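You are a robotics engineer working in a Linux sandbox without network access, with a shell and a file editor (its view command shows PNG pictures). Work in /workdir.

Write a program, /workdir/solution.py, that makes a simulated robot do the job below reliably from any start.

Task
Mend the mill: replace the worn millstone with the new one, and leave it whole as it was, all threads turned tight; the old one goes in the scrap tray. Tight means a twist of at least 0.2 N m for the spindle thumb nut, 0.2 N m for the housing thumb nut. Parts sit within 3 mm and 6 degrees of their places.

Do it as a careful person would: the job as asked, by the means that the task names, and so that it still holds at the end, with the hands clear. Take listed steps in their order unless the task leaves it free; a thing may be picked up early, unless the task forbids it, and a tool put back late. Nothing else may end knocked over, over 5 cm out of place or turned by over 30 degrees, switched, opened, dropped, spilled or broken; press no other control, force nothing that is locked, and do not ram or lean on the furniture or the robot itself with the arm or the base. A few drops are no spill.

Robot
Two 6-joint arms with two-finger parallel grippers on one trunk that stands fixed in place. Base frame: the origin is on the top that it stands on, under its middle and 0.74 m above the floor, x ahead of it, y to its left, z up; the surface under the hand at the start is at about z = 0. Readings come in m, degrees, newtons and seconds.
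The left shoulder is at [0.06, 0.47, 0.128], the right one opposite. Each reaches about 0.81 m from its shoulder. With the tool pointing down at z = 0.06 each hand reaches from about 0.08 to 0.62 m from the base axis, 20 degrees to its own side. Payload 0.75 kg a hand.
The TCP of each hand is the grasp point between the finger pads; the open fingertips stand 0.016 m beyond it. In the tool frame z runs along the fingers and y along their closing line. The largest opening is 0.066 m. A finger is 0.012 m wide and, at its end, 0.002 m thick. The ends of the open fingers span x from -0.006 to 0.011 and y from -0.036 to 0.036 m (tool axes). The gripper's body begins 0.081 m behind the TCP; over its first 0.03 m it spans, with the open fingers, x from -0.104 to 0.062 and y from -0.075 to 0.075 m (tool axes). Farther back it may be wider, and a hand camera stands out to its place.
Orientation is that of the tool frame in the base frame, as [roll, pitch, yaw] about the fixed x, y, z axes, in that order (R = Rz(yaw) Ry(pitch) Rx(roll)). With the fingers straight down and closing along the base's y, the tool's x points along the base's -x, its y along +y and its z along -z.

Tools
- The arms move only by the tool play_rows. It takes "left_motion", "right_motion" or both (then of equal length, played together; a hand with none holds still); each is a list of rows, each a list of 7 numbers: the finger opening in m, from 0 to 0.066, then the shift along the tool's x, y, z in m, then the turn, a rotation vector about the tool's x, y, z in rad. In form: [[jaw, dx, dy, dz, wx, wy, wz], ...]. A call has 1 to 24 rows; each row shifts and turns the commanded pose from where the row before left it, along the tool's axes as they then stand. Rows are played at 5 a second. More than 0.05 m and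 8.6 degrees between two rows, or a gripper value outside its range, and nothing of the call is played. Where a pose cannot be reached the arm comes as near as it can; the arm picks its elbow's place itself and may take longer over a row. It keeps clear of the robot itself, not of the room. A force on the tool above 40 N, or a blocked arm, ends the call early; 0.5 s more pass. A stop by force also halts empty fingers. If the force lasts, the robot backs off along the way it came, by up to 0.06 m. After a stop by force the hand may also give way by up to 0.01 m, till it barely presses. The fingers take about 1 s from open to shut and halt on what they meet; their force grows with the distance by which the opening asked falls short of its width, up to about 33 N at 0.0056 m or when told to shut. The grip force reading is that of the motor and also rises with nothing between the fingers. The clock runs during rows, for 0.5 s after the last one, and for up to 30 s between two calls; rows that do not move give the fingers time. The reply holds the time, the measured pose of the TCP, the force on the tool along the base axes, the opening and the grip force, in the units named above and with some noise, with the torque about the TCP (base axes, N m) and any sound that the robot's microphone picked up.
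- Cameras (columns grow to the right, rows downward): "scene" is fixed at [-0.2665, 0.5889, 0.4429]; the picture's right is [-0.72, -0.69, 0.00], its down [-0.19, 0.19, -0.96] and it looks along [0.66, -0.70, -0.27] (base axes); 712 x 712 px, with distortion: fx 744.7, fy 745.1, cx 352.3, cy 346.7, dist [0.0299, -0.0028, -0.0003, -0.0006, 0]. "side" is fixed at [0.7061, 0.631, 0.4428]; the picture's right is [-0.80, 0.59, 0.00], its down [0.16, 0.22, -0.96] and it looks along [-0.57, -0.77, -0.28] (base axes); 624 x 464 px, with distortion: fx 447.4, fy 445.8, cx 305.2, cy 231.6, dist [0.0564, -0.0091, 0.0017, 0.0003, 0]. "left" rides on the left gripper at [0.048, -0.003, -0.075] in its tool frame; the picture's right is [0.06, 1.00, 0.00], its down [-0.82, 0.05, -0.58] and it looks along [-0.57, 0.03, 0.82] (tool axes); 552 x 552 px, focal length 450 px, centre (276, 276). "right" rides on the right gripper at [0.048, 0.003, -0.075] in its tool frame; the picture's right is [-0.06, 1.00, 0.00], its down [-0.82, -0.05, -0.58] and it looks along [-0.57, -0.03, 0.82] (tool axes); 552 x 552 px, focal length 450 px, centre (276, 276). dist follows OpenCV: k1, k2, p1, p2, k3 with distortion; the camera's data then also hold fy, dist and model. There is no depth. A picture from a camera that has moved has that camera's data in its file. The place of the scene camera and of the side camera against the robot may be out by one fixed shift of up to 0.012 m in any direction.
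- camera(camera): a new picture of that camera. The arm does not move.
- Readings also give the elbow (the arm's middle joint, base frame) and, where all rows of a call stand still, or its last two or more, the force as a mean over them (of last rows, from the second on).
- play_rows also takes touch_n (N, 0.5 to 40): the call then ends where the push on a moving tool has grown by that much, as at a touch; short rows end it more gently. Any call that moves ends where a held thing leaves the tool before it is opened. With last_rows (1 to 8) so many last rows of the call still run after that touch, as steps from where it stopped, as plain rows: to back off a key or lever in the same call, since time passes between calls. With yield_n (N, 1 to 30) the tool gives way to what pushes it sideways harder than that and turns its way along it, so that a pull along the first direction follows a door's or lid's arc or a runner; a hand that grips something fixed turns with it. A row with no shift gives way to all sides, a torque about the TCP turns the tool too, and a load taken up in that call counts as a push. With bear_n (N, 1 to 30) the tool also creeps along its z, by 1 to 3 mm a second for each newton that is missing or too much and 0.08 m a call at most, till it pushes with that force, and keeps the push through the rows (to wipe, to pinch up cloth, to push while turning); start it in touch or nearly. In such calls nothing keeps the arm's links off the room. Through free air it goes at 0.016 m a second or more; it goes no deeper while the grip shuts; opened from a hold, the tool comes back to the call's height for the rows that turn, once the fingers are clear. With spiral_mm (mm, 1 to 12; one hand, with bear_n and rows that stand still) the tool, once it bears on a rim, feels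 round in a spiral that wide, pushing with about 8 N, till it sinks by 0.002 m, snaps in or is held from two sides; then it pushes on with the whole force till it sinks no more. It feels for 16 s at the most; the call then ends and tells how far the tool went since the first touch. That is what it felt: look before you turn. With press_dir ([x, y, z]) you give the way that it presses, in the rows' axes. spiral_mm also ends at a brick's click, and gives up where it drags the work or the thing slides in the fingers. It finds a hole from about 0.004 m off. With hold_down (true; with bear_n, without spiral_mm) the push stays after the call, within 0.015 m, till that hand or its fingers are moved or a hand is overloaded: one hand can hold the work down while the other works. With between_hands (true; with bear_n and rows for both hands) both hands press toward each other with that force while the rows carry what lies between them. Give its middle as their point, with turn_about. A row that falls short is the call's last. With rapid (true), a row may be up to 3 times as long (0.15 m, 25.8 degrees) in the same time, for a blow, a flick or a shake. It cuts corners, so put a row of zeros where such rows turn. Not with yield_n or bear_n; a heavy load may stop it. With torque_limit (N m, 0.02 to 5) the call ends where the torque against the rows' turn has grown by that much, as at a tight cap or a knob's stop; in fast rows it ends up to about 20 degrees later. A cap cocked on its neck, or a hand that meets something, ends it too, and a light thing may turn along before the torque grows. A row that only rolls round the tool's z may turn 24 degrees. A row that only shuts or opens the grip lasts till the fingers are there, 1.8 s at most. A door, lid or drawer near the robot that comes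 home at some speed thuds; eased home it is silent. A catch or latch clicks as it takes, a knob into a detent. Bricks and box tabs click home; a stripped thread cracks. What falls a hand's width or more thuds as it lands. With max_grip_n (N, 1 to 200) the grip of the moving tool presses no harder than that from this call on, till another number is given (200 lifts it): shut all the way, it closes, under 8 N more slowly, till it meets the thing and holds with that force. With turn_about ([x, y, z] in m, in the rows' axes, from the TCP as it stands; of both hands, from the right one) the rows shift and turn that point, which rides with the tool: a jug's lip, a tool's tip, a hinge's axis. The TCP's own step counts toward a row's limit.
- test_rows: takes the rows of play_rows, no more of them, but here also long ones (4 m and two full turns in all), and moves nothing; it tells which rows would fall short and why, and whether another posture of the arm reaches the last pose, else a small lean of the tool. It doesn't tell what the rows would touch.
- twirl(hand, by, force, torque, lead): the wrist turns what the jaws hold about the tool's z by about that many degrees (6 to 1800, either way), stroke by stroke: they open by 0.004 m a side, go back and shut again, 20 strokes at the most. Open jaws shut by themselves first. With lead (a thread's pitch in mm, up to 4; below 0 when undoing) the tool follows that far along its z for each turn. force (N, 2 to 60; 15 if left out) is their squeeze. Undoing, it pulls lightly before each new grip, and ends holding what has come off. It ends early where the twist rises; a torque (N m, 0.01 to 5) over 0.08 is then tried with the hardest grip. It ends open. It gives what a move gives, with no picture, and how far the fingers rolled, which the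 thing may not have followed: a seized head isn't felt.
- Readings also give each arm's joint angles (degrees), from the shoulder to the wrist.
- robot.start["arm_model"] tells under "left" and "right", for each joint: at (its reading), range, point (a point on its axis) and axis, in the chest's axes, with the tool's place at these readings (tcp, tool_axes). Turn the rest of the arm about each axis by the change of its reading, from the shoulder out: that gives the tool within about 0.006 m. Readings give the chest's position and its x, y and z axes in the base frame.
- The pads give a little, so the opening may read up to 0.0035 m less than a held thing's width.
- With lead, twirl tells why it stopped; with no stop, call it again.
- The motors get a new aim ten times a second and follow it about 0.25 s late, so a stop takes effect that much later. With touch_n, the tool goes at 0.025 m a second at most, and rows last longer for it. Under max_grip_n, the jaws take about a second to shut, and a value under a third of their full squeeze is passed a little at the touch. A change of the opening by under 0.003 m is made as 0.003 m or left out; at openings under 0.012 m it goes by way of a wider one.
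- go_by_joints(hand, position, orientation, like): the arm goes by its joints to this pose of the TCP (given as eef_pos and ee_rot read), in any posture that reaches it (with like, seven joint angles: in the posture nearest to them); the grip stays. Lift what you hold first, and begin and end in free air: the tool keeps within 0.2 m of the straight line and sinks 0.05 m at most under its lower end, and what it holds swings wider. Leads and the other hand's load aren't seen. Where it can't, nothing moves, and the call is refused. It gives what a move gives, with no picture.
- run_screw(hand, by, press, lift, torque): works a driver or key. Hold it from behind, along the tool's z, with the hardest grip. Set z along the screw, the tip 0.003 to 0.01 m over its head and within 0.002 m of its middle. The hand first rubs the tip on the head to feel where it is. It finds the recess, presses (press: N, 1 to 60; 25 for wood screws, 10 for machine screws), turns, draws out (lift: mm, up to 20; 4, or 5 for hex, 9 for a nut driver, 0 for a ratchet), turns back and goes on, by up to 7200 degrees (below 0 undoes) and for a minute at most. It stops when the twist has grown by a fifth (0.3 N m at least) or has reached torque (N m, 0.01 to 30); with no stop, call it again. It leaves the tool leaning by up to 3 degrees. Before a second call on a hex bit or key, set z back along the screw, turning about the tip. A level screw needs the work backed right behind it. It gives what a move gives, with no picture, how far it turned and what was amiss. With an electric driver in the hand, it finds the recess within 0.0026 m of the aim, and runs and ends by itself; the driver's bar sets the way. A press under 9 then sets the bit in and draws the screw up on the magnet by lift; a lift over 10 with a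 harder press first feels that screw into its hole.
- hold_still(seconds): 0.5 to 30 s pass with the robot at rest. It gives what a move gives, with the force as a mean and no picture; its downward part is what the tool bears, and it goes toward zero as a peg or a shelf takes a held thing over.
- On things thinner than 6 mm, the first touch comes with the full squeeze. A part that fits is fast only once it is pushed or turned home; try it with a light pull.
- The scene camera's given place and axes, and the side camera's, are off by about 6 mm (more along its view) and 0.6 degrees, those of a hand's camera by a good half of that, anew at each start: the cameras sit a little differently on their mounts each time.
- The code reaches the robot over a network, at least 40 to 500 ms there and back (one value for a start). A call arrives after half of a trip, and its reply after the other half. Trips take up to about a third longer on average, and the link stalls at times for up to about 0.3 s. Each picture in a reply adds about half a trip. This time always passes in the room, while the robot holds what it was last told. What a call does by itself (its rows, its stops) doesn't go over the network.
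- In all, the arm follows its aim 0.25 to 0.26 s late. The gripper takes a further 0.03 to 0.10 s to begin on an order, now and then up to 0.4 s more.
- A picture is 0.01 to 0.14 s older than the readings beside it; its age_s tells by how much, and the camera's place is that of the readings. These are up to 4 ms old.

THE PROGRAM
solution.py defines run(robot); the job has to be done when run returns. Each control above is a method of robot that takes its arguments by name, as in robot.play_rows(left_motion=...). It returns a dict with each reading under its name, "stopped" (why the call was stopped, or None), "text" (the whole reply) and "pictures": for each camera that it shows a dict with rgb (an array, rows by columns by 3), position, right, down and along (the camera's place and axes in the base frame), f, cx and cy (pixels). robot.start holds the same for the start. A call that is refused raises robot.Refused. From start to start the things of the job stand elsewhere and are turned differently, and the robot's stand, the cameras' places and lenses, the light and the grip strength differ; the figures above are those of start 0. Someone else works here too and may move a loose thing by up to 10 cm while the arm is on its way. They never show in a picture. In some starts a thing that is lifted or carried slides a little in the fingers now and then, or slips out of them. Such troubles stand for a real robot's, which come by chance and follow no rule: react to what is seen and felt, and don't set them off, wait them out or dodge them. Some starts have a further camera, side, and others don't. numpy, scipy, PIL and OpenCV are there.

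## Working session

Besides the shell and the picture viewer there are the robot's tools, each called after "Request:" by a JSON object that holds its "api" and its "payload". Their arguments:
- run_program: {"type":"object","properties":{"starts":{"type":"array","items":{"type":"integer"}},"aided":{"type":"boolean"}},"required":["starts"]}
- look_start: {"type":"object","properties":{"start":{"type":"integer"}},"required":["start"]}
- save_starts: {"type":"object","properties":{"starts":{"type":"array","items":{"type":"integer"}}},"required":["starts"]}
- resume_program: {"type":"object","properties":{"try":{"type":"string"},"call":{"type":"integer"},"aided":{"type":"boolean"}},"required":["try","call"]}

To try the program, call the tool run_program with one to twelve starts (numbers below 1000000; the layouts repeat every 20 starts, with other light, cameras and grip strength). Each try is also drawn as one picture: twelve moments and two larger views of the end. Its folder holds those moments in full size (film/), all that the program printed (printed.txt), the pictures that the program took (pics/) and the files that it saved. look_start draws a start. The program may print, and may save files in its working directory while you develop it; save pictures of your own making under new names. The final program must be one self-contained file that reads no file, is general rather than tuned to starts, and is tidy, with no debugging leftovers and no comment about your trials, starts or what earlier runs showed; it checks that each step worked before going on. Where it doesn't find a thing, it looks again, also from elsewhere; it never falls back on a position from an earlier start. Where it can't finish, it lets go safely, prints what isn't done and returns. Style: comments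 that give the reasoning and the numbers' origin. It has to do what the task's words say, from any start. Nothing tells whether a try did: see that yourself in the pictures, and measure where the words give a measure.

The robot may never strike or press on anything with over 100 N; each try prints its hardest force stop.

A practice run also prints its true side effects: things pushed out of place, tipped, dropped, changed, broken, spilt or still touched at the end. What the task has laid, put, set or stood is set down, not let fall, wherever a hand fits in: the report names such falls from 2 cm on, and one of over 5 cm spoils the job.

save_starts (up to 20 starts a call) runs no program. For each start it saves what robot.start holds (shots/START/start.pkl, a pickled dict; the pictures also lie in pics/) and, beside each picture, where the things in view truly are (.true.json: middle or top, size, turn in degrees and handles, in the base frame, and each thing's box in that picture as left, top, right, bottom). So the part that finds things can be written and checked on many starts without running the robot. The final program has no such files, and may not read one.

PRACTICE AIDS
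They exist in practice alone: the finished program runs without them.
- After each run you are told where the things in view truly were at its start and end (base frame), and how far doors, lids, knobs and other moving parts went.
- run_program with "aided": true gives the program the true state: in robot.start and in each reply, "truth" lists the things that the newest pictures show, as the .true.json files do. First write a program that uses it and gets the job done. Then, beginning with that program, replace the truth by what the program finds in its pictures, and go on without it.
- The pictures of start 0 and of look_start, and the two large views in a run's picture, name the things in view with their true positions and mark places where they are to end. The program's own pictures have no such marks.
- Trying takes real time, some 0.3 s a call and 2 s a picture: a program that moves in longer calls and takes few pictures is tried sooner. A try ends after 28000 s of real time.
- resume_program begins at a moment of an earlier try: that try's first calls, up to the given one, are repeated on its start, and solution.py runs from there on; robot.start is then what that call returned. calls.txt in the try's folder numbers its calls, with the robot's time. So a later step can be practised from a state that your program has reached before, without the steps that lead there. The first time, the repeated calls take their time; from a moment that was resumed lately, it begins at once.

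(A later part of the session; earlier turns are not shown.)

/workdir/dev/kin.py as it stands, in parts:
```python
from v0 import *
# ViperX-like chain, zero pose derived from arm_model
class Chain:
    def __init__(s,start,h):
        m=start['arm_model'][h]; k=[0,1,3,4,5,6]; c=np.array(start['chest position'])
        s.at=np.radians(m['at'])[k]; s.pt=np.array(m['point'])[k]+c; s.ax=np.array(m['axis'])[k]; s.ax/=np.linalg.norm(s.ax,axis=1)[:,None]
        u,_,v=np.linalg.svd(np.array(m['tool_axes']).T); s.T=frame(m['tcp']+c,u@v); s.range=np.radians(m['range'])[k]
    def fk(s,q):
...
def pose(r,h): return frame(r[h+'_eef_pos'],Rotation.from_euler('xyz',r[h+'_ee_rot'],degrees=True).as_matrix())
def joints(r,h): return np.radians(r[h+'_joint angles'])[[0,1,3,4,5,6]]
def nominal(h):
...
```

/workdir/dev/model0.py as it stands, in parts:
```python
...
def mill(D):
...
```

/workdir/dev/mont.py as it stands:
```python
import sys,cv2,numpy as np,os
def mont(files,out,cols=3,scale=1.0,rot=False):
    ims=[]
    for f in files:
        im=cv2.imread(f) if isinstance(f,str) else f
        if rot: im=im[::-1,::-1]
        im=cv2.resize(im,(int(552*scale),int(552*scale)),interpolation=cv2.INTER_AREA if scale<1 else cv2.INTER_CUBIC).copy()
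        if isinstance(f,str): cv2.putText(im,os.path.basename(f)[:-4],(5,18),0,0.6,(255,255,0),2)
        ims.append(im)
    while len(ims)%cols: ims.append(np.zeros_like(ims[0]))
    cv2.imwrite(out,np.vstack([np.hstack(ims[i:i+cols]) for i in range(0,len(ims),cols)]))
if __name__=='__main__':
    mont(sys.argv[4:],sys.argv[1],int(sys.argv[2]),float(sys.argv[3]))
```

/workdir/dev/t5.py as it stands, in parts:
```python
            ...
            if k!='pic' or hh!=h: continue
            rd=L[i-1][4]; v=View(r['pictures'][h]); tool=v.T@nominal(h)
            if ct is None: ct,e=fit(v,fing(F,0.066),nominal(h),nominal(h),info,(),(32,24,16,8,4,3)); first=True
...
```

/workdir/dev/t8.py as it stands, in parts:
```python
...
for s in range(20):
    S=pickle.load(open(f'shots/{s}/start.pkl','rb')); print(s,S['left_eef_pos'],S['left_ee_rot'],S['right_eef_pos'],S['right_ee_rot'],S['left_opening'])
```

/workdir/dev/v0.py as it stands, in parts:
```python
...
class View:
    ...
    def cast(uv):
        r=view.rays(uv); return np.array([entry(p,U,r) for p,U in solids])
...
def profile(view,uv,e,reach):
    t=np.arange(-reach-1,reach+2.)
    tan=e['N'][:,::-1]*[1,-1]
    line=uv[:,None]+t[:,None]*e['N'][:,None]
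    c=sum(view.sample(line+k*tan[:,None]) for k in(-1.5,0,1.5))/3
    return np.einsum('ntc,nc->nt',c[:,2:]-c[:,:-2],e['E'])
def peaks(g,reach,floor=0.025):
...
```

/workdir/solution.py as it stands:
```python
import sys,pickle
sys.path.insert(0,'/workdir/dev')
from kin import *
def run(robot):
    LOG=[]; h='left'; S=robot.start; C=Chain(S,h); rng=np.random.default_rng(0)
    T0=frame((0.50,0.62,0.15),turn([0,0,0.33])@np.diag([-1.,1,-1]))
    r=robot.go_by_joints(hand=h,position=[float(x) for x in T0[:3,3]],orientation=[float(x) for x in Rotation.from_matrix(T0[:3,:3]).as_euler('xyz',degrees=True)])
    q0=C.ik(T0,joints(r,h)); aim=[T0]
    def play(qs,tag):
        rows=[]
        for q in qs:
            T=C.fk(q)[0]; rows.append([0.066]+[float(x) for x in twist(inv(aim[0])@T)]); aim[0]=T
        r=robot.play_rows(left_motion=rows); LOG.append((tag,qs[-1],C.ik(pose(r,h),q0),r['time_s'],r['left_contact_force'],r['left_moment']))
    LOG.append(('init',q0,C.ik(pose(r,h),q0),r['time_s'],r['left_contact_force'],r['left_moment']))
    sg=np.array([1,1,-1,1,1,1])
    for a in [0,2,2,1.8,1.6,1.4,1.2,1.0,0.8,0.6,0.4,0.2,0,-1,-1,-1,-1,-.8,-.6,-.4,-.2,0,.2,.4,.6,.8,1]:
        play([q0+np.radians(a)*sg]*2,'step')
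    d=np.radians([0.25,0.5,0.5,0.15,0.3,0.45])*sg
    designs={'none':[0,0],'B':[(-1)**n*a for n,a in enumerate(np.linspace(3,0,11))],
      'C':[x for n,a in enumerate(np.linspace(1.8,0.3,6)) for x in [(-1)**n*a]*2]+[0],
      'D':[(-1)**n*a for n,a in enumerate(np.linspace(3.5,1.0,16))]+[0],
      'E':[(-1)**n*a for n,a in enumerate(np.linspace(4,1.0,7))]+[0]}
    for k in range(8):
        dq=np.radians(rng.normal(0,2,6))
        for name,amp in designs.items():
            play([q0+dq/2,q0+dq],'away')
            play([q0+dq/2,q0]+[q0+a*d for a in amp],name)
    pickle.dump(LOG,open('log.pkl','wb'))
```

```bash
cd /workdir; mkdir -p src; cat > src/a_geometry.py <<'E'
import cv2
import numpy as np
from scipy.spatial import ConvexHull
from scipy.spatial.transform import Rotation

norm = np.linalg.norm


# ---------------------------------------------------------------- poses (4 x 4)

def turn(vector):
    return Rotation.from_rotvec(vector).as_matrix()


def frame(place=(0, 0, 0), axes=None):
    T = np.eye(4)
    T[:3, 3] = place
    if axes is not None:
        T[:3, :3] = axes
    return T


def inv(T):
    return frame(-T[:3, :3].T @ T[:3, 3], T[:3, :3].T)


def apply(T, points):
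    return np.asarray(points) @ T[:3, :3].T + T[:3, 3]


def twist(T):
    """A pose as six numbers, shift and rotation vector; nudge is the way back."""
    return np.r_[T[:3, 3], Rotation.from_matrix(T[:3, :3]).as_rotvec()]


def nudge(x):
    return frame(x[:3], turn(x[3:]))


def gap(T, U):
    """Shift and turn that lead from U to T, in the axes that both are given in."""
    return twist(frame(T[:3, 3] - U[:3, 3], T[:3, :3] @ U[:3, :3].T))


def moved(T, x):
    return frame(T[:3, 3] + x[:3], turn(x[3:]) @ T[:3, :3])


def raised(T, height):
    return frame((0, 0, height)) @ T


def spin(angle):
    return frame(axes=turn((0, 0, angle)))


def heading(T):
    return np.arctan2(T[1, 0] - T[0, 1], T[0, 0] + T[1, 1])


def tilt(T):
    return np.arccos(np.clip(T[2, 2], -1, 1))


def wrap(angle, period=2 * np.pi):
    return (angle + period / 2) % period - period / 2


def downward(place, yaw, lean=0.):
    """Tool pose with the fingers down, their tips leaning out towards yaw."""
    return frame(place, turn((0, 0, yaw)) @ turn((0, -lean, 0)) @ np.diag([-1., 1, -1]))


def spread(shift, angle):
    """Covariance of a pose from standard deviations in m and degrees."""
    return np.diag(np.r_[np.ones(3) * shift, np.radians(np.ones(3) * angle)] ** 2)


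E
cat > src/b_vision.py <<'E'
# ---------------------------------------------------------------- finding outlines in pictures

def shade(rgb):
    """Log brightness and two log colour ratios: their steps at an edge hardly
    depend on the light or on a camera's colour cast."""
    log = np.log(np.asarray(rgb, np.float32) + 20)
    return np.stack([0.35 * log.mean(-1), log[..., 0] - log[..., 1],
                     0.8 * (log[..., 1] - log[..., 2])], -1)


SHADES = {name: shade(rgb) for name, rgb in dict(
    wood=(230, 170, 100), green=(70, 120, 75), grey=(190, 170, 145), white=(225, 205, 175),
    black=(50, 40, 35), stone=(235, 205, 155), worn=(140, 120, 95), red=(200, 45, 35),
    brass=(170, 120, 25), steel=(200, 185, 165)).items()}


class Piece:
    """A convex piece of a thing. A 'solid' shows its outline and hides what is behind
    it, a 'screen' only hides; a 'face' is a bright top, a 'hole' a dark opening."""

    def __init__(self, points, colour, kind='solid', weight=1.):
        self.points, self.colour, self.kind, self.weight = points, colour, kind, weight
        self.planes = None
        if kind in ('solid', 'screen'):
            planes = ConvexHull(points).equations
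            self.planes = planes[np.unique(np.round(planes, 4), axis=0, return_index=True)[1]]

    def depth(self, T, rays):
        """Depth at which rays from the camera enter the piece, which lies at T."""
        normals = self.planes[:, :3] @ T[:3, :3].T
        slope = rays @ normals.T
        slope[np.abs(slope) < 1e-12] = 1e-12
        depth = (normals @ T[:3, 3] - self.planes[:, 3]) / slope
        enter = np.where(slope < 0, depth, 0).max(1)
        leave = np.where(slope > 0, depth, np.inf).min(1)
        return np.where(enter < leave, enter, np.inf)


class View:
    """A hand camera's picture. All poses in here are in the camera's frame."""

    def __init__(self, picture):
        self.rgb, self.f = picture['rgb'], picture['f']
        self.centre = np.array([picture['cx'], picture['cy']]) - 0.5
        self.size = np.array(self.rgb.shape[1::-1])
        self.shades = shade(cv2.GaussianBlur(self.rgb.astype(np.float32), (0, 0), 0.8))
        soft = cv2.GaussianBlur(self.shades, (0, 0), 2.5)
        self.slopes = cv2.Sobel(soft, -1, 1, 0) / 8, cv2.Sobel(soft, -1, 0, 1) / 8

    def pixels(self, points):
        return points[..., :2] / np.maximum(points[..., 2:], 1e-3) * self.f + self.centre

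    def rays(self, uv):
        return np.concatenate([(uv - self.centre) / self.f, np.ones(uv.shape[:-1] + (1,))], -1)

    def inside(self, uv, margin=4):
        return ((uv > margin) & (uv < self.size - 1 - margin)).all(-1)

    def sample(self, uv, image=None):
        uv = uv.astype(np.float32)
        return cv2.remap(self.shades if image is None else image, uv[..., 0], uv[..., 1],
                         cv2.INTER_LINEAR, borderMode=cv2.BORDER_REPLICATE)

    def outline(self, piece, T, spacing):
        """Points along the piece's outline, and the outward direction in the picture."""
        corners = apply(T, piece.points)
        if corners[:, 2].min() < 0.008:
            return np.zeros((0, 3)), np.zeros((0, 2))
        uv = self.pixels(corners)
        i = cv2.convexHull(uv.astype(np.float32), returnPoints=False)[:, 0]
        j = np.roll(i, -1)
        sides = uv[j] - uv[i]
        lengths = norm(sides, axis=1) + 1e-9
        ends = np.r_[0, np.cumsum(lengths)]
        count = int(np.clip(ends[-1] / spacing, 14, 900))
        along = (np.arange(count) + 0.5) * ends[-1] / count
        k = np.searchsorted(ends, along) - 1
        i, j, t = i[k], j[k], (along - ends[k]) / lengths[k]
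        t = (t * corners[i, 2] / (t * corners[i, 2] + (1 - t) * corners[j, 2]))[:, None]
        points = piece.points[i] * (1 - t) + piece.points[j] * t
        outward = sides[k, ::-1] * (1, -1) / lengths[k, None]
        outward *= np.sign(((uv[i] - uv.mean(0)) * outward).sum())
        seen = self.inside(self.pixels(apply(T, points)))
        return points[seen], outward[seen]

    def edges(self, pieces, T, others=(), spacing=5):
        """The visible part of the pieces' outlines: points, outward directions, the change
        of shade to expect across them, and weights. others are (piece, pose) pairs."""
        shown = [p for p in pieces if p.kind != 'screen']
        outlines = [self.outline(p, T, spacing) for p in shown]
        points, outward = (np.vstack(part) for part in zip(*outlines))
        owner = np.repeat(np.arange(len(shown)), [len(o[0]) for o in outlines])
        solids = [(p, U) for p, U in [(p, T) for p in pieces] + list(others)
                  if p.planes is not None]
        depth = apply(T, points)[:, 2]
        uv = self.pixels(apply(T, points))
        on, outside, within = (
            np.array([p.depth(U, self.rays(uv + step * outward)) for p, U in solids])
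            for step in (0, 3, -3))
        own = np.array([[p is q and U is T for q in shown] for p, U in solids])[:, owner]
        keep = np.where(own, np.inf, on).min(0) > depth - 0.0008
        keep &= np.where(own, np.inf, np.minimum(outside, within)).min(0) > depth - 0.008
        behind = np.where(np.isfinite(outside.min(0)), outside.argmin(0), -1)
        colours = np.array([p.colour for p, _ in solids] + ['wood'])
        change = np.array([SHADES[c] for c in colours])[behind]
        for k, piece in enumerate(shown):
            mine = owner == k
            alike = colours[behind[mine]] == piece.colour
            if piece.kind == 'solid':
                change[mine] -= SHADES[piece.colour]
                keep[mine] &= ~alike
            elif piece.kind == 'face':
                change[mine] = (-1, 0, 0)
                keep[mine] &= alike & (outside[:, mine].min(0) < depth[mine] + 0.008)
            else:
                change[mine] = (1, 0, 0)
        change = change[keep] / norm(change[keep], axis=1, keepdims=True)
        weights = np.array([p.weight for p in shown])[owner[keep]]
        return points[keep], outward[keep], change, weights

    def agreement(self, uv, outward, change):
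        """How much the picture steps the expected way at these pixels, from 0 to 1."""
        slope = sum(self.sample(uv, s) * outward[..., k:k + 1] for k, s in enumerate(self.slopes))
        return np.clip((slope * change).sum(-1) / 0.02, 0, 1) * self.inside(uv)

    def slide(self, pieces, T, others, reach):
        """Slides the outline over the picture. Returns the best pose and its score."""
        points, outward, change, _ = self.edges(pieces, T, others, spacing=8)
        if len(points) < 12:
            return T, 0.
        shifts = np.mgrid[-reach:reach + 1:3, -reach:reach + 1:3].reshape(2, -1).T
        scores = self.agreement(self.pixels(apply(T, points)) + shifts[:, None], outward, change)
        du, dv = shifts[scores.mean(1).argmax()] / self.f
        return frame(axes=turn((-dv, du, 0))) @ T, scores.mean(1).max()

    def crossings(self, uv, outward, change, reach):
        """Places and strengths of the edges on a short line across each outline point."""
        steps = np.arange(-reach - 2., reach + 3)
        line = uv[:, None] + steps[:, None] * outward[:, None]
        aside = (outward[:, ::-1] * (1, -1))[:, None]
        shades = sum(self.sample(line + k * aside) for k in (-1.5, 0, 1.5)) / 3
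        rise = np.einsum('ntc,nc->nt', shades[:, 2:] - shades[:, :-2], change)
        before, mid, after = rise[:, :-2], rise[:, 1:-1], rise[:, 2:]
        peak = (mid >= before) & (mid > after) & (mid > 0.025) & (mid > 0.35 * rise.max(1)[:, None])
        fine = 0.5 * (before - after) / np.minimum(before - 2 * mid + after, -1e-9)
        return steps[2:-2] + np.clip(fine, -0.5, 0.5), np.where(peak, mid, 0)

    def fit(self, pieces, T, doubt, others=(), prior=None, reaches=(12, 8, 4, 3)):
        """Pulls the outline onto the picture's edges, searching less far (pixels) in each
        round; doubt is the covariance of the prior, in the thing's own axes. Returns the
        pose, its covariance, and the share and number of outline points that found an edge."""
        prior = T if prior is None else prior
        stiffness = np.linalg.inv(doubt)
        for reach in reaches:
            points, outward, change, weights = self.edges(pieces, T, others)
            if len(points) < 12:
                return T, doubt, 0., 0
            uv = self.pixels(apply(T, points))
            places, strengths = self.crossings(uv, outward, change, reach)
            for scale in np.geomspace(0.6 * reach, max(0.6, 0.2 * reach), 5):
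                X = apply(T, points)
                miss = places - ((self.pixels(X) - uv) * outward).sum(1)[:, None]
                trust = np.sqrt(np.minimum(strengths / 0.3, 1)) / (1 + (miss / scale) ** 2) ** 2
                best = np.arange(len(points)), trust.argmax(1)
                miss, trust = miss[best], trust[best] * weights / max(1.5, 2 * scale) ** 2
                push = np.c_[outward, -(outward * X[:, :2]).sum(1) / X[:, 2]] * self.f / X[:, 2:]
                push = push @ T[:3, :3]
                J = np.c_[push, np.cross(points, push)]
                total = J.T @ (J * trust[:, None]) + stiffness
                pull = J.T @ (trust * miss) - stiffness @ twist(inv(prior) @ T)
                T = T @ nudge(np.linalg.solve(total, pull))
        found = (trust > 0) & (np.abs(miss) < 1.5)
        return T, np.linalg.inv(total), np.average(found, weights=weights), found.sum()


E
cat > src/c_shapes.py <<'E'
# ---------------------------------------------------------------- the things
# Sizes were measured from hand camera pictures. The mill's frame has its origin on
# the table under the spindle, y along the two studs and -x along the flour spout.

BOARD = 0.014       # top of the work board
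STUD = 0.076        # from the spindle to each stud


def ring(radius, z, y=0.):
    angles = np.arange(40) * np.pi / 20
    return np.c_[radius * np.cos(angles), y + radius * np.sin(angles), np.full(40, z)]


def lathe(*profile, y=0.):
    return np.vstack([ring(radius, z, y) for radius, z in profile])


def rod(radius, low, high, y=0.):
    return lathe((radius, low), (radius, high), y=y)


def block(low, high, radius=1e-4):
    """A box with rounded edges."""
    ways = np.array([w for w in np.ndindex(3, 3, 3) if max(w) == 2], float)
    ways *= radius / norm(ways, axis=1, keepdims=True)
    return np.vstack([np.where(side, high, low) + (ways - radius) * (2 * np.array(side) - 1)
                      for side in np.ndindex(2, 2, 2)])


def fingers(opening, kind='screen'):
    """The two fingers in the tool frame; as a screen they are given a safety margin."""
    margin = 0.0012 if kind == 'screen' else 0.
    corners = ((0.0049, -margin, 0.016), (0.0049, 0.0015 + margin, 0.016),
               (0.0236, 0.0042 - margin, -0.045), (0.0158, 0.0317 + margin, -0.045))
    return [Piece(np.array([(0.0034 + x * (width + margin), side * (opening / 2 + y), z + margin)
                            for x in (1, -1) for width, y, z in corners]), 'black', kind)
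            for side in (1, -1)]


BODY = [Piece(block((-0.0545, -0.0996, 0.016), (0.0545, 0.0996, 0.099), 0.0066), 'green'),
        Piece(block((-0.0789, -0.0148, 0.0592), (-0.05, 0.0148, 0.082), 0.002), 'steel', weight=0.3),
        Piece(block((-0.0574, 0.0513, 0.0314), (-0.05, 0.0769, 0.0462)), 'red', weight=0.3)]
HOUSING = [Piece(np.vstack([rod(0.0399, 0, 0.006), rod(0.0132, 0, 0.006, STUD),
                            rod(0.0132, 0, 0.006, -STUD)]), 'grey'),
           Piece(rod(0.0362, 0.006, 0.0356), 'grey'),
           Piece(rod(0.0254, 0.0356, 0.062), 'grey')]
FUNNEL = [Piece(rod(0.0254, 0.012, 0.0217), 'white'),
          Piece(lathe((0.0254, 0.0217), (0.0504, 0.0499), (0.0504, 0.072)), 'white'),
          Piece(ring(0.0504, 0.072), 'white', 'face'),
          Piece(ring(0.0464, 0.072), 'white', 'hole')]
NUT = [Piece(rod(0.0077, 0, 0.0092), 'black'),
       Piece(rod(0.0132, 0.0092, 0.020), 'black'),
       Piece(ring(0.0132, 0.020), 'black', 'face')]
SPINDLE_NUT = [Piece(rod(0.0077, 0, 0.008), 'brass'),
               Piece(rod(0.0132, 0.008, 0.018), 'brass')]


def stone(colour):
    return [Piece(rod(0.028, 0, 0.020), colour), Piece(ring(0.028, 0.020), colour, 'face')]


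class Thing:
    """A part, with its origin in the middle of its underside. pose is in the mill's
    frame, or in the tool frame while an arm holds it; seat is its place in the mill."""

    def __init__(self, name, pieces, seat):
        self.name, self.pieces, self.seat = name, pieces, frame(seat)
        self.pose, self.seated, self.holder = self.seat, True, None
        self.points = np.vstack([p.points for p in pieces])


E
cat > src/d_arm.py <<'E'
# ---------------------------------------------------------------- an arm

JOINTS = [0, 1, 3, 4, 5, 6]     # of the seven readings, the third is no real joint
OPEN = 0.066
# Measured by stepping the joints to and fro: each stops this far short of its aim,
FRICTION = np.radians([0.25, 0.7, 0.5, 0.2, 0.25, 0.35])
# and the weight bends it by this much for each metre of lever.
SOFTNESS = np.radians([0, 2.4, 1.5, 0, 1.5, 0])


class Chain:
    """Kinematics in the base frame, from the arm model of the start."""

    def __init__(self, start, hand):
        model, chest = start['arm_model'][hand], np.array(start['chest position'])
        self.zero = np.radians(model['at'])[JOINTS]
        self.limits = np.radians(model['range'])[JOINTS]
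        self.points = np.array(model['point'])[JOINTS] + chest
        self.axes = np.array(model['axis'])[JOINTS]
        self.axes /= norm(self.axes, axis=1, keepdims=True)
        self.tool = frame(model['tcp'] + chest, Rotation.from_matrix(
            np.array(model['tool_axes']).T).as_matrix())

    def forward(self, q):
        """The tool's pose and its Jacobian."""
        G, axes, points = np.eye(4), [], []
        for axis, point, R in zip(self.axes, self.points, turn(self.axes * (q - self.zero)[:, None])):
            axes.append(G[:3, :3] @ axis)
            points.append(apply(G, point))
            G = G @ frame(point - R @ point, R)
        T = G @ self.tool
        return T, np.c_[np.cross(axes, T[:3, 3] - points), axes].T

    def inverse(self, T, q):
        for _ in range(40):
            U, J = self.forward(q)
            error = gap(T, U)
            if np.abs(error).max() < 1e-5:
                break
            step = np.linalg.solve(J.T @ J + 1e-5 * np.eye(6), J.T @ error)
            q = q + step / max(1, 2 * np.abs(step).max())
        return q


class Arm:
    """An arm, moved in the mill's frame.

    The true tool lies millimetres and degrees from the read one, mostly by a fixed offset in
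    each joint. Every picture of the mill refines, in a Kalman filter, these offsets, the
    robot's place against the mill, and a small rest that holds only near the present pose."""

    REST = spread(0.0007, 0.2)

    def __init__(self, robot, hand):
        self.robot, self.hand = robot, hand
        self.side = 1 if hand == 'left' else -1
        self.chain = Chain(robot.start, hand)
        self.q = np.radians(robot.start[hand + '_joint angles'])[JOINTS]
        self.note(robot.start)
        self.jaw, self.held = self.opening, None
        self.drag = np.zeros(6)                 # the way each joint last went, -1 to 1
        self.aim = self.q - self.droop(self.q)  # what the motors are believed to aim at
        self.base, self.state = np.eye(4), np.zeros(18)
        self.doubt = np.zeros((18, 18))
        self.doubt[:6, :6] = np.diag(np.radians([1.5, 1.5, 1.5, 2.5, 2, 2.5]) ** 2)
        self.doubt[6:12, 6:12] = spread((0.05, 0.05, 0.002), (0.3, 0.3, 10))
        self.doubt[12:, 12:] = self.REST
        self.learnt_at = self.q
        # The camera's place in the tool frame as the pictures give it, until the fingers tell better.
        self.camera = inv(self.read) @ self.camera_as_read(robot.start['pictures'][hand])
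        self.camera_doubt, self.camera_fits = spread(0.003, 0.35), 0

    @staticmethod
    def camera_as_read(picture):
        axes = np.array([picture['right'], picture['down'], picture['along']]).T
        return frame(picture['position'], Rotation.from_matrix(axes).as_matrix())

    def note(self, reply):
        axes = Rotation.from_euler('xyz', reply[self.hand + '_ee_rot'], degrees=True).as_matrix()
        self.read = frame(reply[self.hand + '_eef_pos'], axes)
        self.q = self.chain.inverse(self.read, self.q)
        self.opening = reply[self.hand + '_opening']
        self.reply = reply

    def placed(self, q, state):
        return nudge(state[6:12]) @ self.base @ self.chain.forward(q + state[:6])[0] @ nudge(state[12:])

    @property
    def pose(self):
        return self.placed(self.q, self.state)

    @property
    def shoulder(self):
        return apply(nudge(self.state[6:12]) @ self.base, self.chain.points[1])

    def bearing(self, place):
        """The direction from the shoulder to a place: the yaw at which the wrist is not rolled."""
        way = np.subtract(place[:2], self.shoulder[:2])
        return np.arctan2(way[1], way[0])

    def joints_for(self, T, q):
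        goal = inv(nudge(self.state[6:12]) @ self.base) @ T @ inv(nudge(self.state[12:]))
        return self.chain.inverse(goal, q + self.state[:6]) - self.state[:6]

    def reaches(self, T):
        """True if the pose is reached with the elbow still bent and the joints off their ends."""
        way = apply(inv(self.base), T[:3, 3]) - self.chain.points[1]
        guess = np.radians([0, 20, 70, 0, 90, 0])
        guess[0] = self.chain.axes[0, 2] * np.arctan2(way[1], way[0])
        q = self.joints_for(T, guess)
        low, high = self.chain.limits.T
        return (np.abs(gap(T, self.placed(q, self.state))).max() < 1e-3 and q[2] > np.radians(24)
                and (q > low + 0.04).all() and (q < high - 0.04).all())

    # ---- learning from pictures

    def expect(self):
        """Where the mill should lie in the camera's frame, and the covariance of that."""
        fade = np.exp(-norm((self.q - self.learnt_at) * (1, 1, 1, 1, 1, 0.3)) / 0.4)
        keep = np.r_[np.ones(12), np.full(6, fade)]
        self.state, self.doubt = self.state * keep, self.doubt * np.outer(keep, keep)
        self.doubt[12:, 12:] += self.REST * max(1 - fade ** 2, 0.05)
        self.learnt_at = self.q
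        pose = self.pose
        self.effect = np.array([twist(pose @ inv(self.placed(self.q, self.state + step)))
                                for step in 1e-5 * np.eye(18)]).T / 1e-5
        return inv(pose @ self.camera), self.effect @ self.doubt @ self.effect.T

    def learn(self, mill, doubt):
        """Takes in the mill's fitted pose and covariance, which already include the prior."""
        prior = self.effect @ self.doubt @ self.effect.T
        gain = self.doubt @ self.effect.T @ np.linalg.inv(prior)
        for _ in range(3):
            self.state = self.state + gain @ twist(self.pose @ self.camera @ mill)
        self.doubt = self.doubt - gain @ (prior - doubt) @ gain.T

    def find_fingers(self, view):
        """Finds how the camera sits on its mount from where the open fingers appear."""
        shape, prior = fingers(self.opening, 'solid'), inv(self.camera)
        start = prior if self.camera_fits else view.slide(shape, prior, (), 45)[0]
        T, doubt, share, _ = view.fit(shape, start, self.camera_doubt, prior=prior,
                                      reaches=(20, 12, 8, 4, 3))
        if share > 0.6:
            self.camera, self.camera_doubt = inv(T), doubt + spread(0.0002, 0.05)
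            self.camera_fits += 1
        return share

    # ---- moving

    def droop(self, q):
        return -SOFTNESS * self.chain.forward(q)[1][2]

    def play(self, rows, **options):
        """Plays rows of six numbers with the present grip. Returns why they stopped, if they did."""
        for k in range(0, len(rows), 24):
            motion = [[float(self.jaw)] + [float(x) for x in row] for row in rows[k:k + 24]]
            self.note(self.robot.play_rows(**{self.hand + '_motion': motion}, **options))
            if self.reply['stopped']:
                break
        return self.reply['stopped']

    def lose_aim(self):
        """After a stop or a call that feels its own way, the aim is about where the arm is."""
        self.drag = np.zeros(6)
        self.aim = self.q - self.droop(self.q)

    def go(self, *goals, step=0.03, loaded=False, **options):
        """Moves along straight lines through the goals, slowing down at the last. Each joint is
        aimed ahead by its friction and droop. Unless the tool bears on something, the error
        that is left corrects the belief about the aim, so a second call comes nearer."""
        rows, q, here = [], self.q, self.pose
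        aimed = self.chain.forward(self.aim)[0]
        for goal in goals:
            way = gap(goal, here)
            length = max(norm(way[:3]) / step, norm(way[3:]) / 0.11, 1e-6)
            marks = np.linspace(0, 1, int(np.ceil(length)) + 1)[1:]
            if goal is goals[-1]:
                last = 1 - 1 / len(marks) * np.array([0.4, 0.12, 0])
                marks = np.r_[marks[:-1], last]
            for mark in marks:
                before, q = q, self.joints_for(moved(here, mark * way), q)
                self.drag = np.clip(self.drag + (q - before) / np.radians(0.08), -1, 1)
                self.aim = q - self.droop(q) + FRICTION * self.drag
                before, aimed = aimed, self.chain.forward(self.aim)[0]
                row = twist(inv(before) @ aimed)
                parts = int(max(norm(row[:3]) / 0.048, norm(row[3:]) / 0.145)) + 1
                rows += [row / parts] * parts
            here = goal
        stopped = self.play(rows, **options)
        if stopped:
            self.lose_aim()
        elif not loaded:
            self.aim = self.aim + 0.7 * (self.q - q)
        return stopped

    def grip(self, opening):
        self.jaw = opening
        self.play([np.zeros(6)])
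        return self.opening


E
cat > dev/build.py <<'E'
import glob,sys
def text(): return ''.join(open(f).read() for f in sorted(glob.glob('/workdir/src/*.py')))
if __name__=='__main__':
    t=text()
    for f in sys.argv[1:]: t+='\n\n'+open(f).read()
    open('/workdir/solution.py','w').write(t.rstrip()+'\n')
    compile(t,'solution.py','exec')
E
cat > dev/lib.py <<'E'
import sys,pickle,glob,os
sys.path.insert(0,'/workdir/dev')
import build
exec(compile(build.text(),'all','exec'))
from mont import mont
np.set_printoptions(linewidth=200,suppress=True,precision=2)
def draw(view,items,scale=2):
    "items: (pieces,T,others)"
    im=cv2.resize(view.rgb[:,:,::-1],None,fx=scale,fy=scale,interpolation=cv2.INTER_CUBIC)
    for pieces,T,others in items:
        P,N,E,W=view.edges(pieces,T,others)
        if not len(P): continue
        uv=view.pixels(apply(T,P)); at,s=view.crossings(uv,N,E,3); good=((s>0)&(np.abs(at)<1.5)).any(1)
        for p,g in zip(uv,good):
            cv2.circle(im,tuple(int(round(x)) for x in ((p+.5)*scale-.5)*16),int(0.8*scale*16),(255,255,0) if g else (255,0,255),-1,cv2.LINE_AA,4)
    return im
E
python3 - <<'E'
import sys; sys.path.insert(0,'/workdir/dev')
from lib import *
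S=pickle.load(open('/workdir/shots/0/start.pkl','rb'))
class R: start=S
for h in('left','right'):
    a=Arm(R,h); print(np.degrees(a.q),a.chain.axes,a.chain.points,np.degrees(a.chain.zero),a.camera,a.shoulder)
    print([a.reaches(downward((0.06+r*0.6,a.side*(0.47-r*0.8),0.13),-a.side*0.93)) for r in np.arange(0.5,0.6,0.01)])
E
```

```text
[ 48.89   4.28  56.03   0.2  120.78  48.74] [[ 0.    0.   -1.  ]
 [ 0.75  0.66  0.  ]
 [ 0.75  0.66  0.  ]
 [-0.57  0.65 -0.5 ]
 [ 0.75  0.66 -0.  ]
 [ 0.01 -0.01  1.  ]] [[0.06 0.47 0.08]
 [0.06 0.47 0.13]
 [0.11 0.41 0.42]
 [0.23 0.28 0.52]
 [0.28 0.21 0.57]
 [0.28 0.21 0.47]] [ 48.9    4.26  56.03   0.18 120.8   48.74] [[ 0.06 -0.82 -0.57  0.05]
 [ 1.    0.05  0.03 -0.  ]
 [ 0.   -0.58  0.82 -0.08]
 [ 0.    0.    0.    1.  ]] [0.06 0.47 0.13]
[np.True_, np.True_, np.True_, np.True_, np.True_, np.True_, np.True_, np.False_, np.False_, np.False_]
[  0.21 -19.07  91.12  -0.1  109.     0.02] [[ 0.    0.    1.  ]
 [-0.    1.    0.  ]
 [-0.    1.    0.  ]
 [ 0.95  0.    0.31]
 [-0.    1.   -0.  ]
 [-0.02 -0.   -1.  ]] [[ 0.06 -0.47  0.08]
 [ 0.06 -0.47  0.13]
 [ 0.02 -0.47  0.43]
 [ 0.21 -0.47  0.49]
 [ 0.3  -0.47  0.52]
 [ 0.3  -0.47  0.42]] [  0.22 -19.06  91.09  -0.12 109.    -0.02] [[-0.06 -0.82 -0.57  0.05]
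 [ 1.   -0.05 -0.04  0.  ]
 [ 0.   -0.58  0.82 -0.07]
 [ 0.    0.    0.    1.  ]] [ 0.06 -0.47  0.13]
[np.True_, np.True_, np.True_, np.True_, np.True_, np.True_, np.True_, np.False_, np.False_, np.False_]
```

```bash
cd /workdir; cat > src/e_bench.py <<'E'
# ---------------------------------------------------------------- what is where

class Trouble(Exception):
    """A step could not be done."""


class Bench:
    """Both arms and all that is known about the things, in the mill's frame."""

    def __init__(self, robot):
        self.robot = robot
        self.left, self.right = self.arms = Arm(robot, 'left'), Arm(robot, 'right')
        self.funnel = Thing('funnel', FUNNEL, (0, 0, 0.149))
        self.nuts = [Thing('housing nut', NUT, (0, y, 0.105)) for y in (STUD, -STUD)]
        self.housing = Thing('housing', HOUSING, (0, 0, 0.099))
        self.spindle_nut = Thing('spindle nut', SPINDLE_NUT, (0, 0, 0.123))
        self.worn = Thing('worn stone', stone('worn'), (0, 0, 0.103))
        self.things = [self.funnel, *self.nuts, self.housing, self.spindle_nut, self.worn]

    def mill(self, without=None):
        """The pieces of the mill's body and of all that sits in it."""
        return BODY + [Piece(apply(t.seat, p.points), p.colour, p.kind, p.weight)
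                       for t in self.things if t.seated and t is not without for p in t.pieces]

    def around(self, arm, without=None):
        """The fingers and the loose things as (piece, pose in the arm's camera) pairs."""
        tool, world = inv(arm.camera), inv(arm.pose @ arm.camera)
        pairs = [(p, tool) for p in fingers(arm.opening)]
        for t in self.things:
            if t is not without and not t.seated and t.pose is not None:
                pose = tool @ t.pose if t.holder is arm else world @ self.where(t)
                pairs += [(p, pose) for p in t.pieces]
        return pairs

    @staticmethod
    def where(thing):
        return thing.holder.pose @ thing.pose if thing.holder else thing.pose

    def picture(self, arm):
        view = View(self.robot.camera(camera=arm.hand)['pictures'][arm.hand])
        if arm.camera_fits < 3 and arm.opening > 0.06 and not arm.held:
            arm.find_fingers(view)
        return view

    def sight_mill(self, arm, view, without=None):
        """Fits the mill in a picture and lets the arm learn from it. False if it is not seen."""
        pieces, others = self.mill(without), self.around(arm)
        prior, doubt = arm.expect()
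        for reach in (0, 45):
            start = view.slide(pieces, prior, others, reach)[0] if reach else prior
            T, after, share, count = view.fit(pieces, start, doubt, others, prior, (18, 12, 8, 4, 3))
            if share > 0.5 and count > 40:
                arm.learn(T, after)
                return True
        return False

    def search_mill(self, arm, view):
        """Finds the mill with no idea of its place: tries every turn of it on each large
        green patch. Sets the arm's frame by it."""
        camera = arm.read @ arm.camera
        green = cv2.morphologyEx((view.shades[..., 1] < -0.12).astype(np.uint8),
                                 cv2.MORPH_OPEN, np.ones((5, 5)))
        _, _, stats, middles = cv2.connectedComponentsWithStats(green)
        pieces, others, tries = self.mill(), [(p, inv(arm.camera)) for p in fingers(arm.opening)], []
        for k in 1 + np.argsort(-stats[1:, cv2.CC_STAT_AREA])[:3]:
            ray = camera[:3, :3] @ view.rays(middles[k])
            place = camera[:3, 3] + ray * (0.075 - camera[2, 3]) / min(ray[2], -1e-3)
            if stats[k, cv2.CC_STAT_AREA] > 1500 and norm(place) < 0.8:
                tries += [view.slide(pieces, inv(camera) @ frame((*place[:2], 0)) @ spin(yaw), others, 66)
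                          for yaw in np.radians(np.arange(0, 360, 10))]
        fits = [view.fit(pieces, T, spread(0.03, 6), others, reaches=(24, 16, 12, 8, 4, 3))
                for T, _ in sorted(tries, key=lambda t: -t[1])[:8]]
        fits = [f for f in fits if f[2] > 0.6 and f[3] > 120]
        if not fits:
            return False
        T = max(fits, key=lambda f: f[2])[0]
        mill = camera @ T
        arm.base = inv(frame((*mill[:2, 3], 0)) @ spin(heading(mill)))
        prior, doubt = arm.expect()
        arm.learn(*view.fit(pieces, T, doubt, others, prior, (4, 3))[:2])
        return True


E
cat > dev/t10.py <<'E'
from lib import *
import time
out=[]
for st in (0,2,9,15):
    L=pickle.load(open(f'/workdir/runs/003_start{st}/log.pkl','rb')); S=L[0][4]; M=frame(L[0][2])
    class R:
        start=S
        def camera(camera): return R.pic
    B=Bench(R)
    for a in B.arms:
        first=True
        for i,(k,hh,p,Rm,r) in enumerate(L):
            if k!='pic' or hh!=a.hand: continue
            a.note(L[i-1][4]); R.pic=r; t=time.time(); v=B.picture(a); p0=a.pose
            ok=B.search_mill(a,v) if first else B.sight_mill(a,v)
            if first: print(st,a.hand,'search',ok,a.camera_fits,inv(a.base)[:3,3]*1e3,np.degrees(heading(a.base)),round(time.time()-t,2)); out.append(draw(v,[(B.mill(),inv(a.pose@a.camera),B.around(a)),(fingers(a.opening,'solid'),inv(a.camera),())]))
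            else: d=gap(a.pose,p0); print('   ',ok,d[:3]*1e3,np.degrees(d[3:]),round(time.time()-t,2))
            first=first and not ok
        print(np.degrees(a.state[:6]),a.camera[:3,3]*1e3)
mont(out,'/workdir/dev/m.png',4,0.9)
E
cd dev; python3 t10.py > /tmp/o.txt; head -48 /tmp/o.txt; grep -c False /tmp/o.txt; grep search /tmp/o.txt
```

```text
0 left search True 1 [331.31  57.45   0.  ] -4.25959391253091 3.27
    True [2.32 0.66 1.6 ] [-0.31  0.68 -0.1 ] 0.2
    True [-0.05  1.32 -0.46] [-0.07  0.03  0.11] 0.2
    True [-0.48 -0.25  0.24] [-0.01  0.14  0.03] 0.16
    True [-0.04  0.04 -0.08] [-0.11 -0.06 -0.03] 0.18
    True [0.17 0.01 0.15] [ 0.11  0.06 -0.08] 0.19
    True [-0.13 -0.31  0.31] [0.11 0.02 0.01] 0.19
    True [-0.29 -0.17 -0.03] [ 0.1   0.07 -0.  ] 0.16
    True [ 0.31 -0.11  0.03] [-0.03 -0.03  0.01] 0.19
    True [-0.25  0.96 -0.48] [-0.19  0.04  0.05] 0.18
    True [ 0.1  -0.27  0.06] [ 0.1   0.12 -0.03] 0.19
    True [-0.07 -0.53  0.12] [-0.04 -0.06  0.  ] 0.19
    True [0.14 0.12 0.18] [ 0.11  0.04 -0.02] 0.19
    True [-0.15  0.27 -0.26] [ 0.04 -0.    0.04] 0.19
    True [ 0.06 -0.1  -0.1 ] [-0.25 -0.1   0.04] 0.18
    True [ 0.13 -0.05 -0.02] [ 0.09 -0.04  0.14] 0.16
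    True [ 0.09 -0.52 -0.09] [ 0.05  0.01 -0.08] 0.15
    True [-0.15  0.19  0.4 ] [-0.04 -0.03  0.05] 0.12
    True [ 0.47 -0.39 -0.39] [ 0.03  0.11 -0.  ] 0.06
    True [-0.43  0.28  0.45] [-0.03 -0.11  0.01] 0.11
    True [-0.03  0.15 -0.27] [-0.02  0.05 -0.06] 0.08
[-1.72 -0.25  0.43  2.01  1.78 -4.12] [ 48.66  -3.59 -75.94]
0 right search True 1 [316.16  73.1    0.  ] 0.3275884526472052 2.93
    True [ 0.86 -0.42  0.56] [0.11 0.11 0.07] 0.18
    True [ 0.09 -0.01 -0.52] [-0.09 -0.   -0.01] 0.16
    True [-0.25 -0.38  0.04] [-0.06  0.02  0.  ] 0.08
    True [ 0.12  0.31 -0.08] [ 0.04 -0.01  0.  ] 0.14
    True [-0.17 -0.26  0.33] [0.03 0.02 0.04] 0.17
    True [ 0.05  0.04 -0.05] [0.02 0.01 0.01] 0.16
    True [-0.26 -0.   -0.04] [-0.04  0.05  0.  ] 0.08
    True [ 0.1  -0.11  0.21] [ 0.04 -0.01  0.  ] 0.16
    True [-0.1  -0.59 -0.34] [-0.1   0.01 -0.04] 0.17
    True [0.08 0.13 0.21] [ 0.03 -0.03  0.01] 0.17
    True [-0.31  0.28  0.02] [-0.01  0.08 -0.01] 0.16
    True [ 0.34 -0.33 -0.17] [-0.06 -0.04 -0.04] 0.17
    True [-0.22  0.08  0.19] [0.08 0.02 0.09] 0.17
    True [ 0.12 -0.1  -0.29] [-0.06 -0.   -0.02] 0.17
    True [0.26 0.06 0.75] [-0.   -0.07 -0.06] 0.17
    True [0.13 0.37 0.2 ] [-0.   -0.05  0.01] 0.13
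    True [0.27 0.16 0.31] [ 0.06 -0.02 -0.1 ] 0.11
    True [ 0.27  0.12 -0.04] [ 0.03  0.05 -0.07] 0.07
    True [-0.1   0.1   0.34] [ 0.07 -0.06  0.04] 0.12
    True [-0.09 -0.17 -0.47] [-0.14  0.02 -0.01] 0.08
[-0.29  0.2  -0.07  0.08  1.2  -0.23] [ 48.09   4.04 -75.32]
2 left search True 1 [290.46 -41.64   0.  ] -0.6249426548035832 3.26
    True [-0.73  0.37  0.42] [ 0.08 -0.12  0.04] 0.19
    True [-0.23 -0.01 -0.01] [-0.13  0.22  0.03] 0.19
    True [-0.12 -0.01 -0.11] [-0.07  0.08  0.05] 0.14
10
0 left search True 1 [331.31  57.45   0.  ] -4.25959391253091 3.27
0 right search True 1 [316.16  73.1    0.  ] 0.3275884526472052 2.93
2 left search True 1 [290.46 -41.64   0.  ] -0.6249426548035832 3.26
2 right search True 1 [319. -31.   0.] -0.8582301868000604 5.08
9 left search True 1 [311.25  58.85   0.  ] -178.22659959535085 3.84
9 right search True 1 [323.38  49.04   0.  ] -0.05862409971784247 2.58
15 left search False 1 [0. 0. 0.] 0.0 2.8
15 left search False 2 [0. 0. 0.] 0.0 3.5
15 left search False 3 [0. 0. 0.] 0.0 2.9
15 left search False 3 [0. 0. 0.] 0.0 2.67
15 left search False 3 [0. 0. 0.] 0.0 2.99
15 left search False 3 [0. 0. 0.] 0.0 3.52
15 left search False 3 [0. 0. 0.] 0.0 3.59
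15 left search False 3 [0. 0. 0.] 0.0 2.52
15 left search True 3 [312.03 -36.04   0.  ] 1.1124733580126236 3.61
15 right search False 1 [0. 0. 0.] 0.0 2.71
15 right search False 2 [0. 0. 0.] 0.0 3.36
15 right search True 3 [327.17 -36.26   0.  ] -1.4001483774293055 4.36
```

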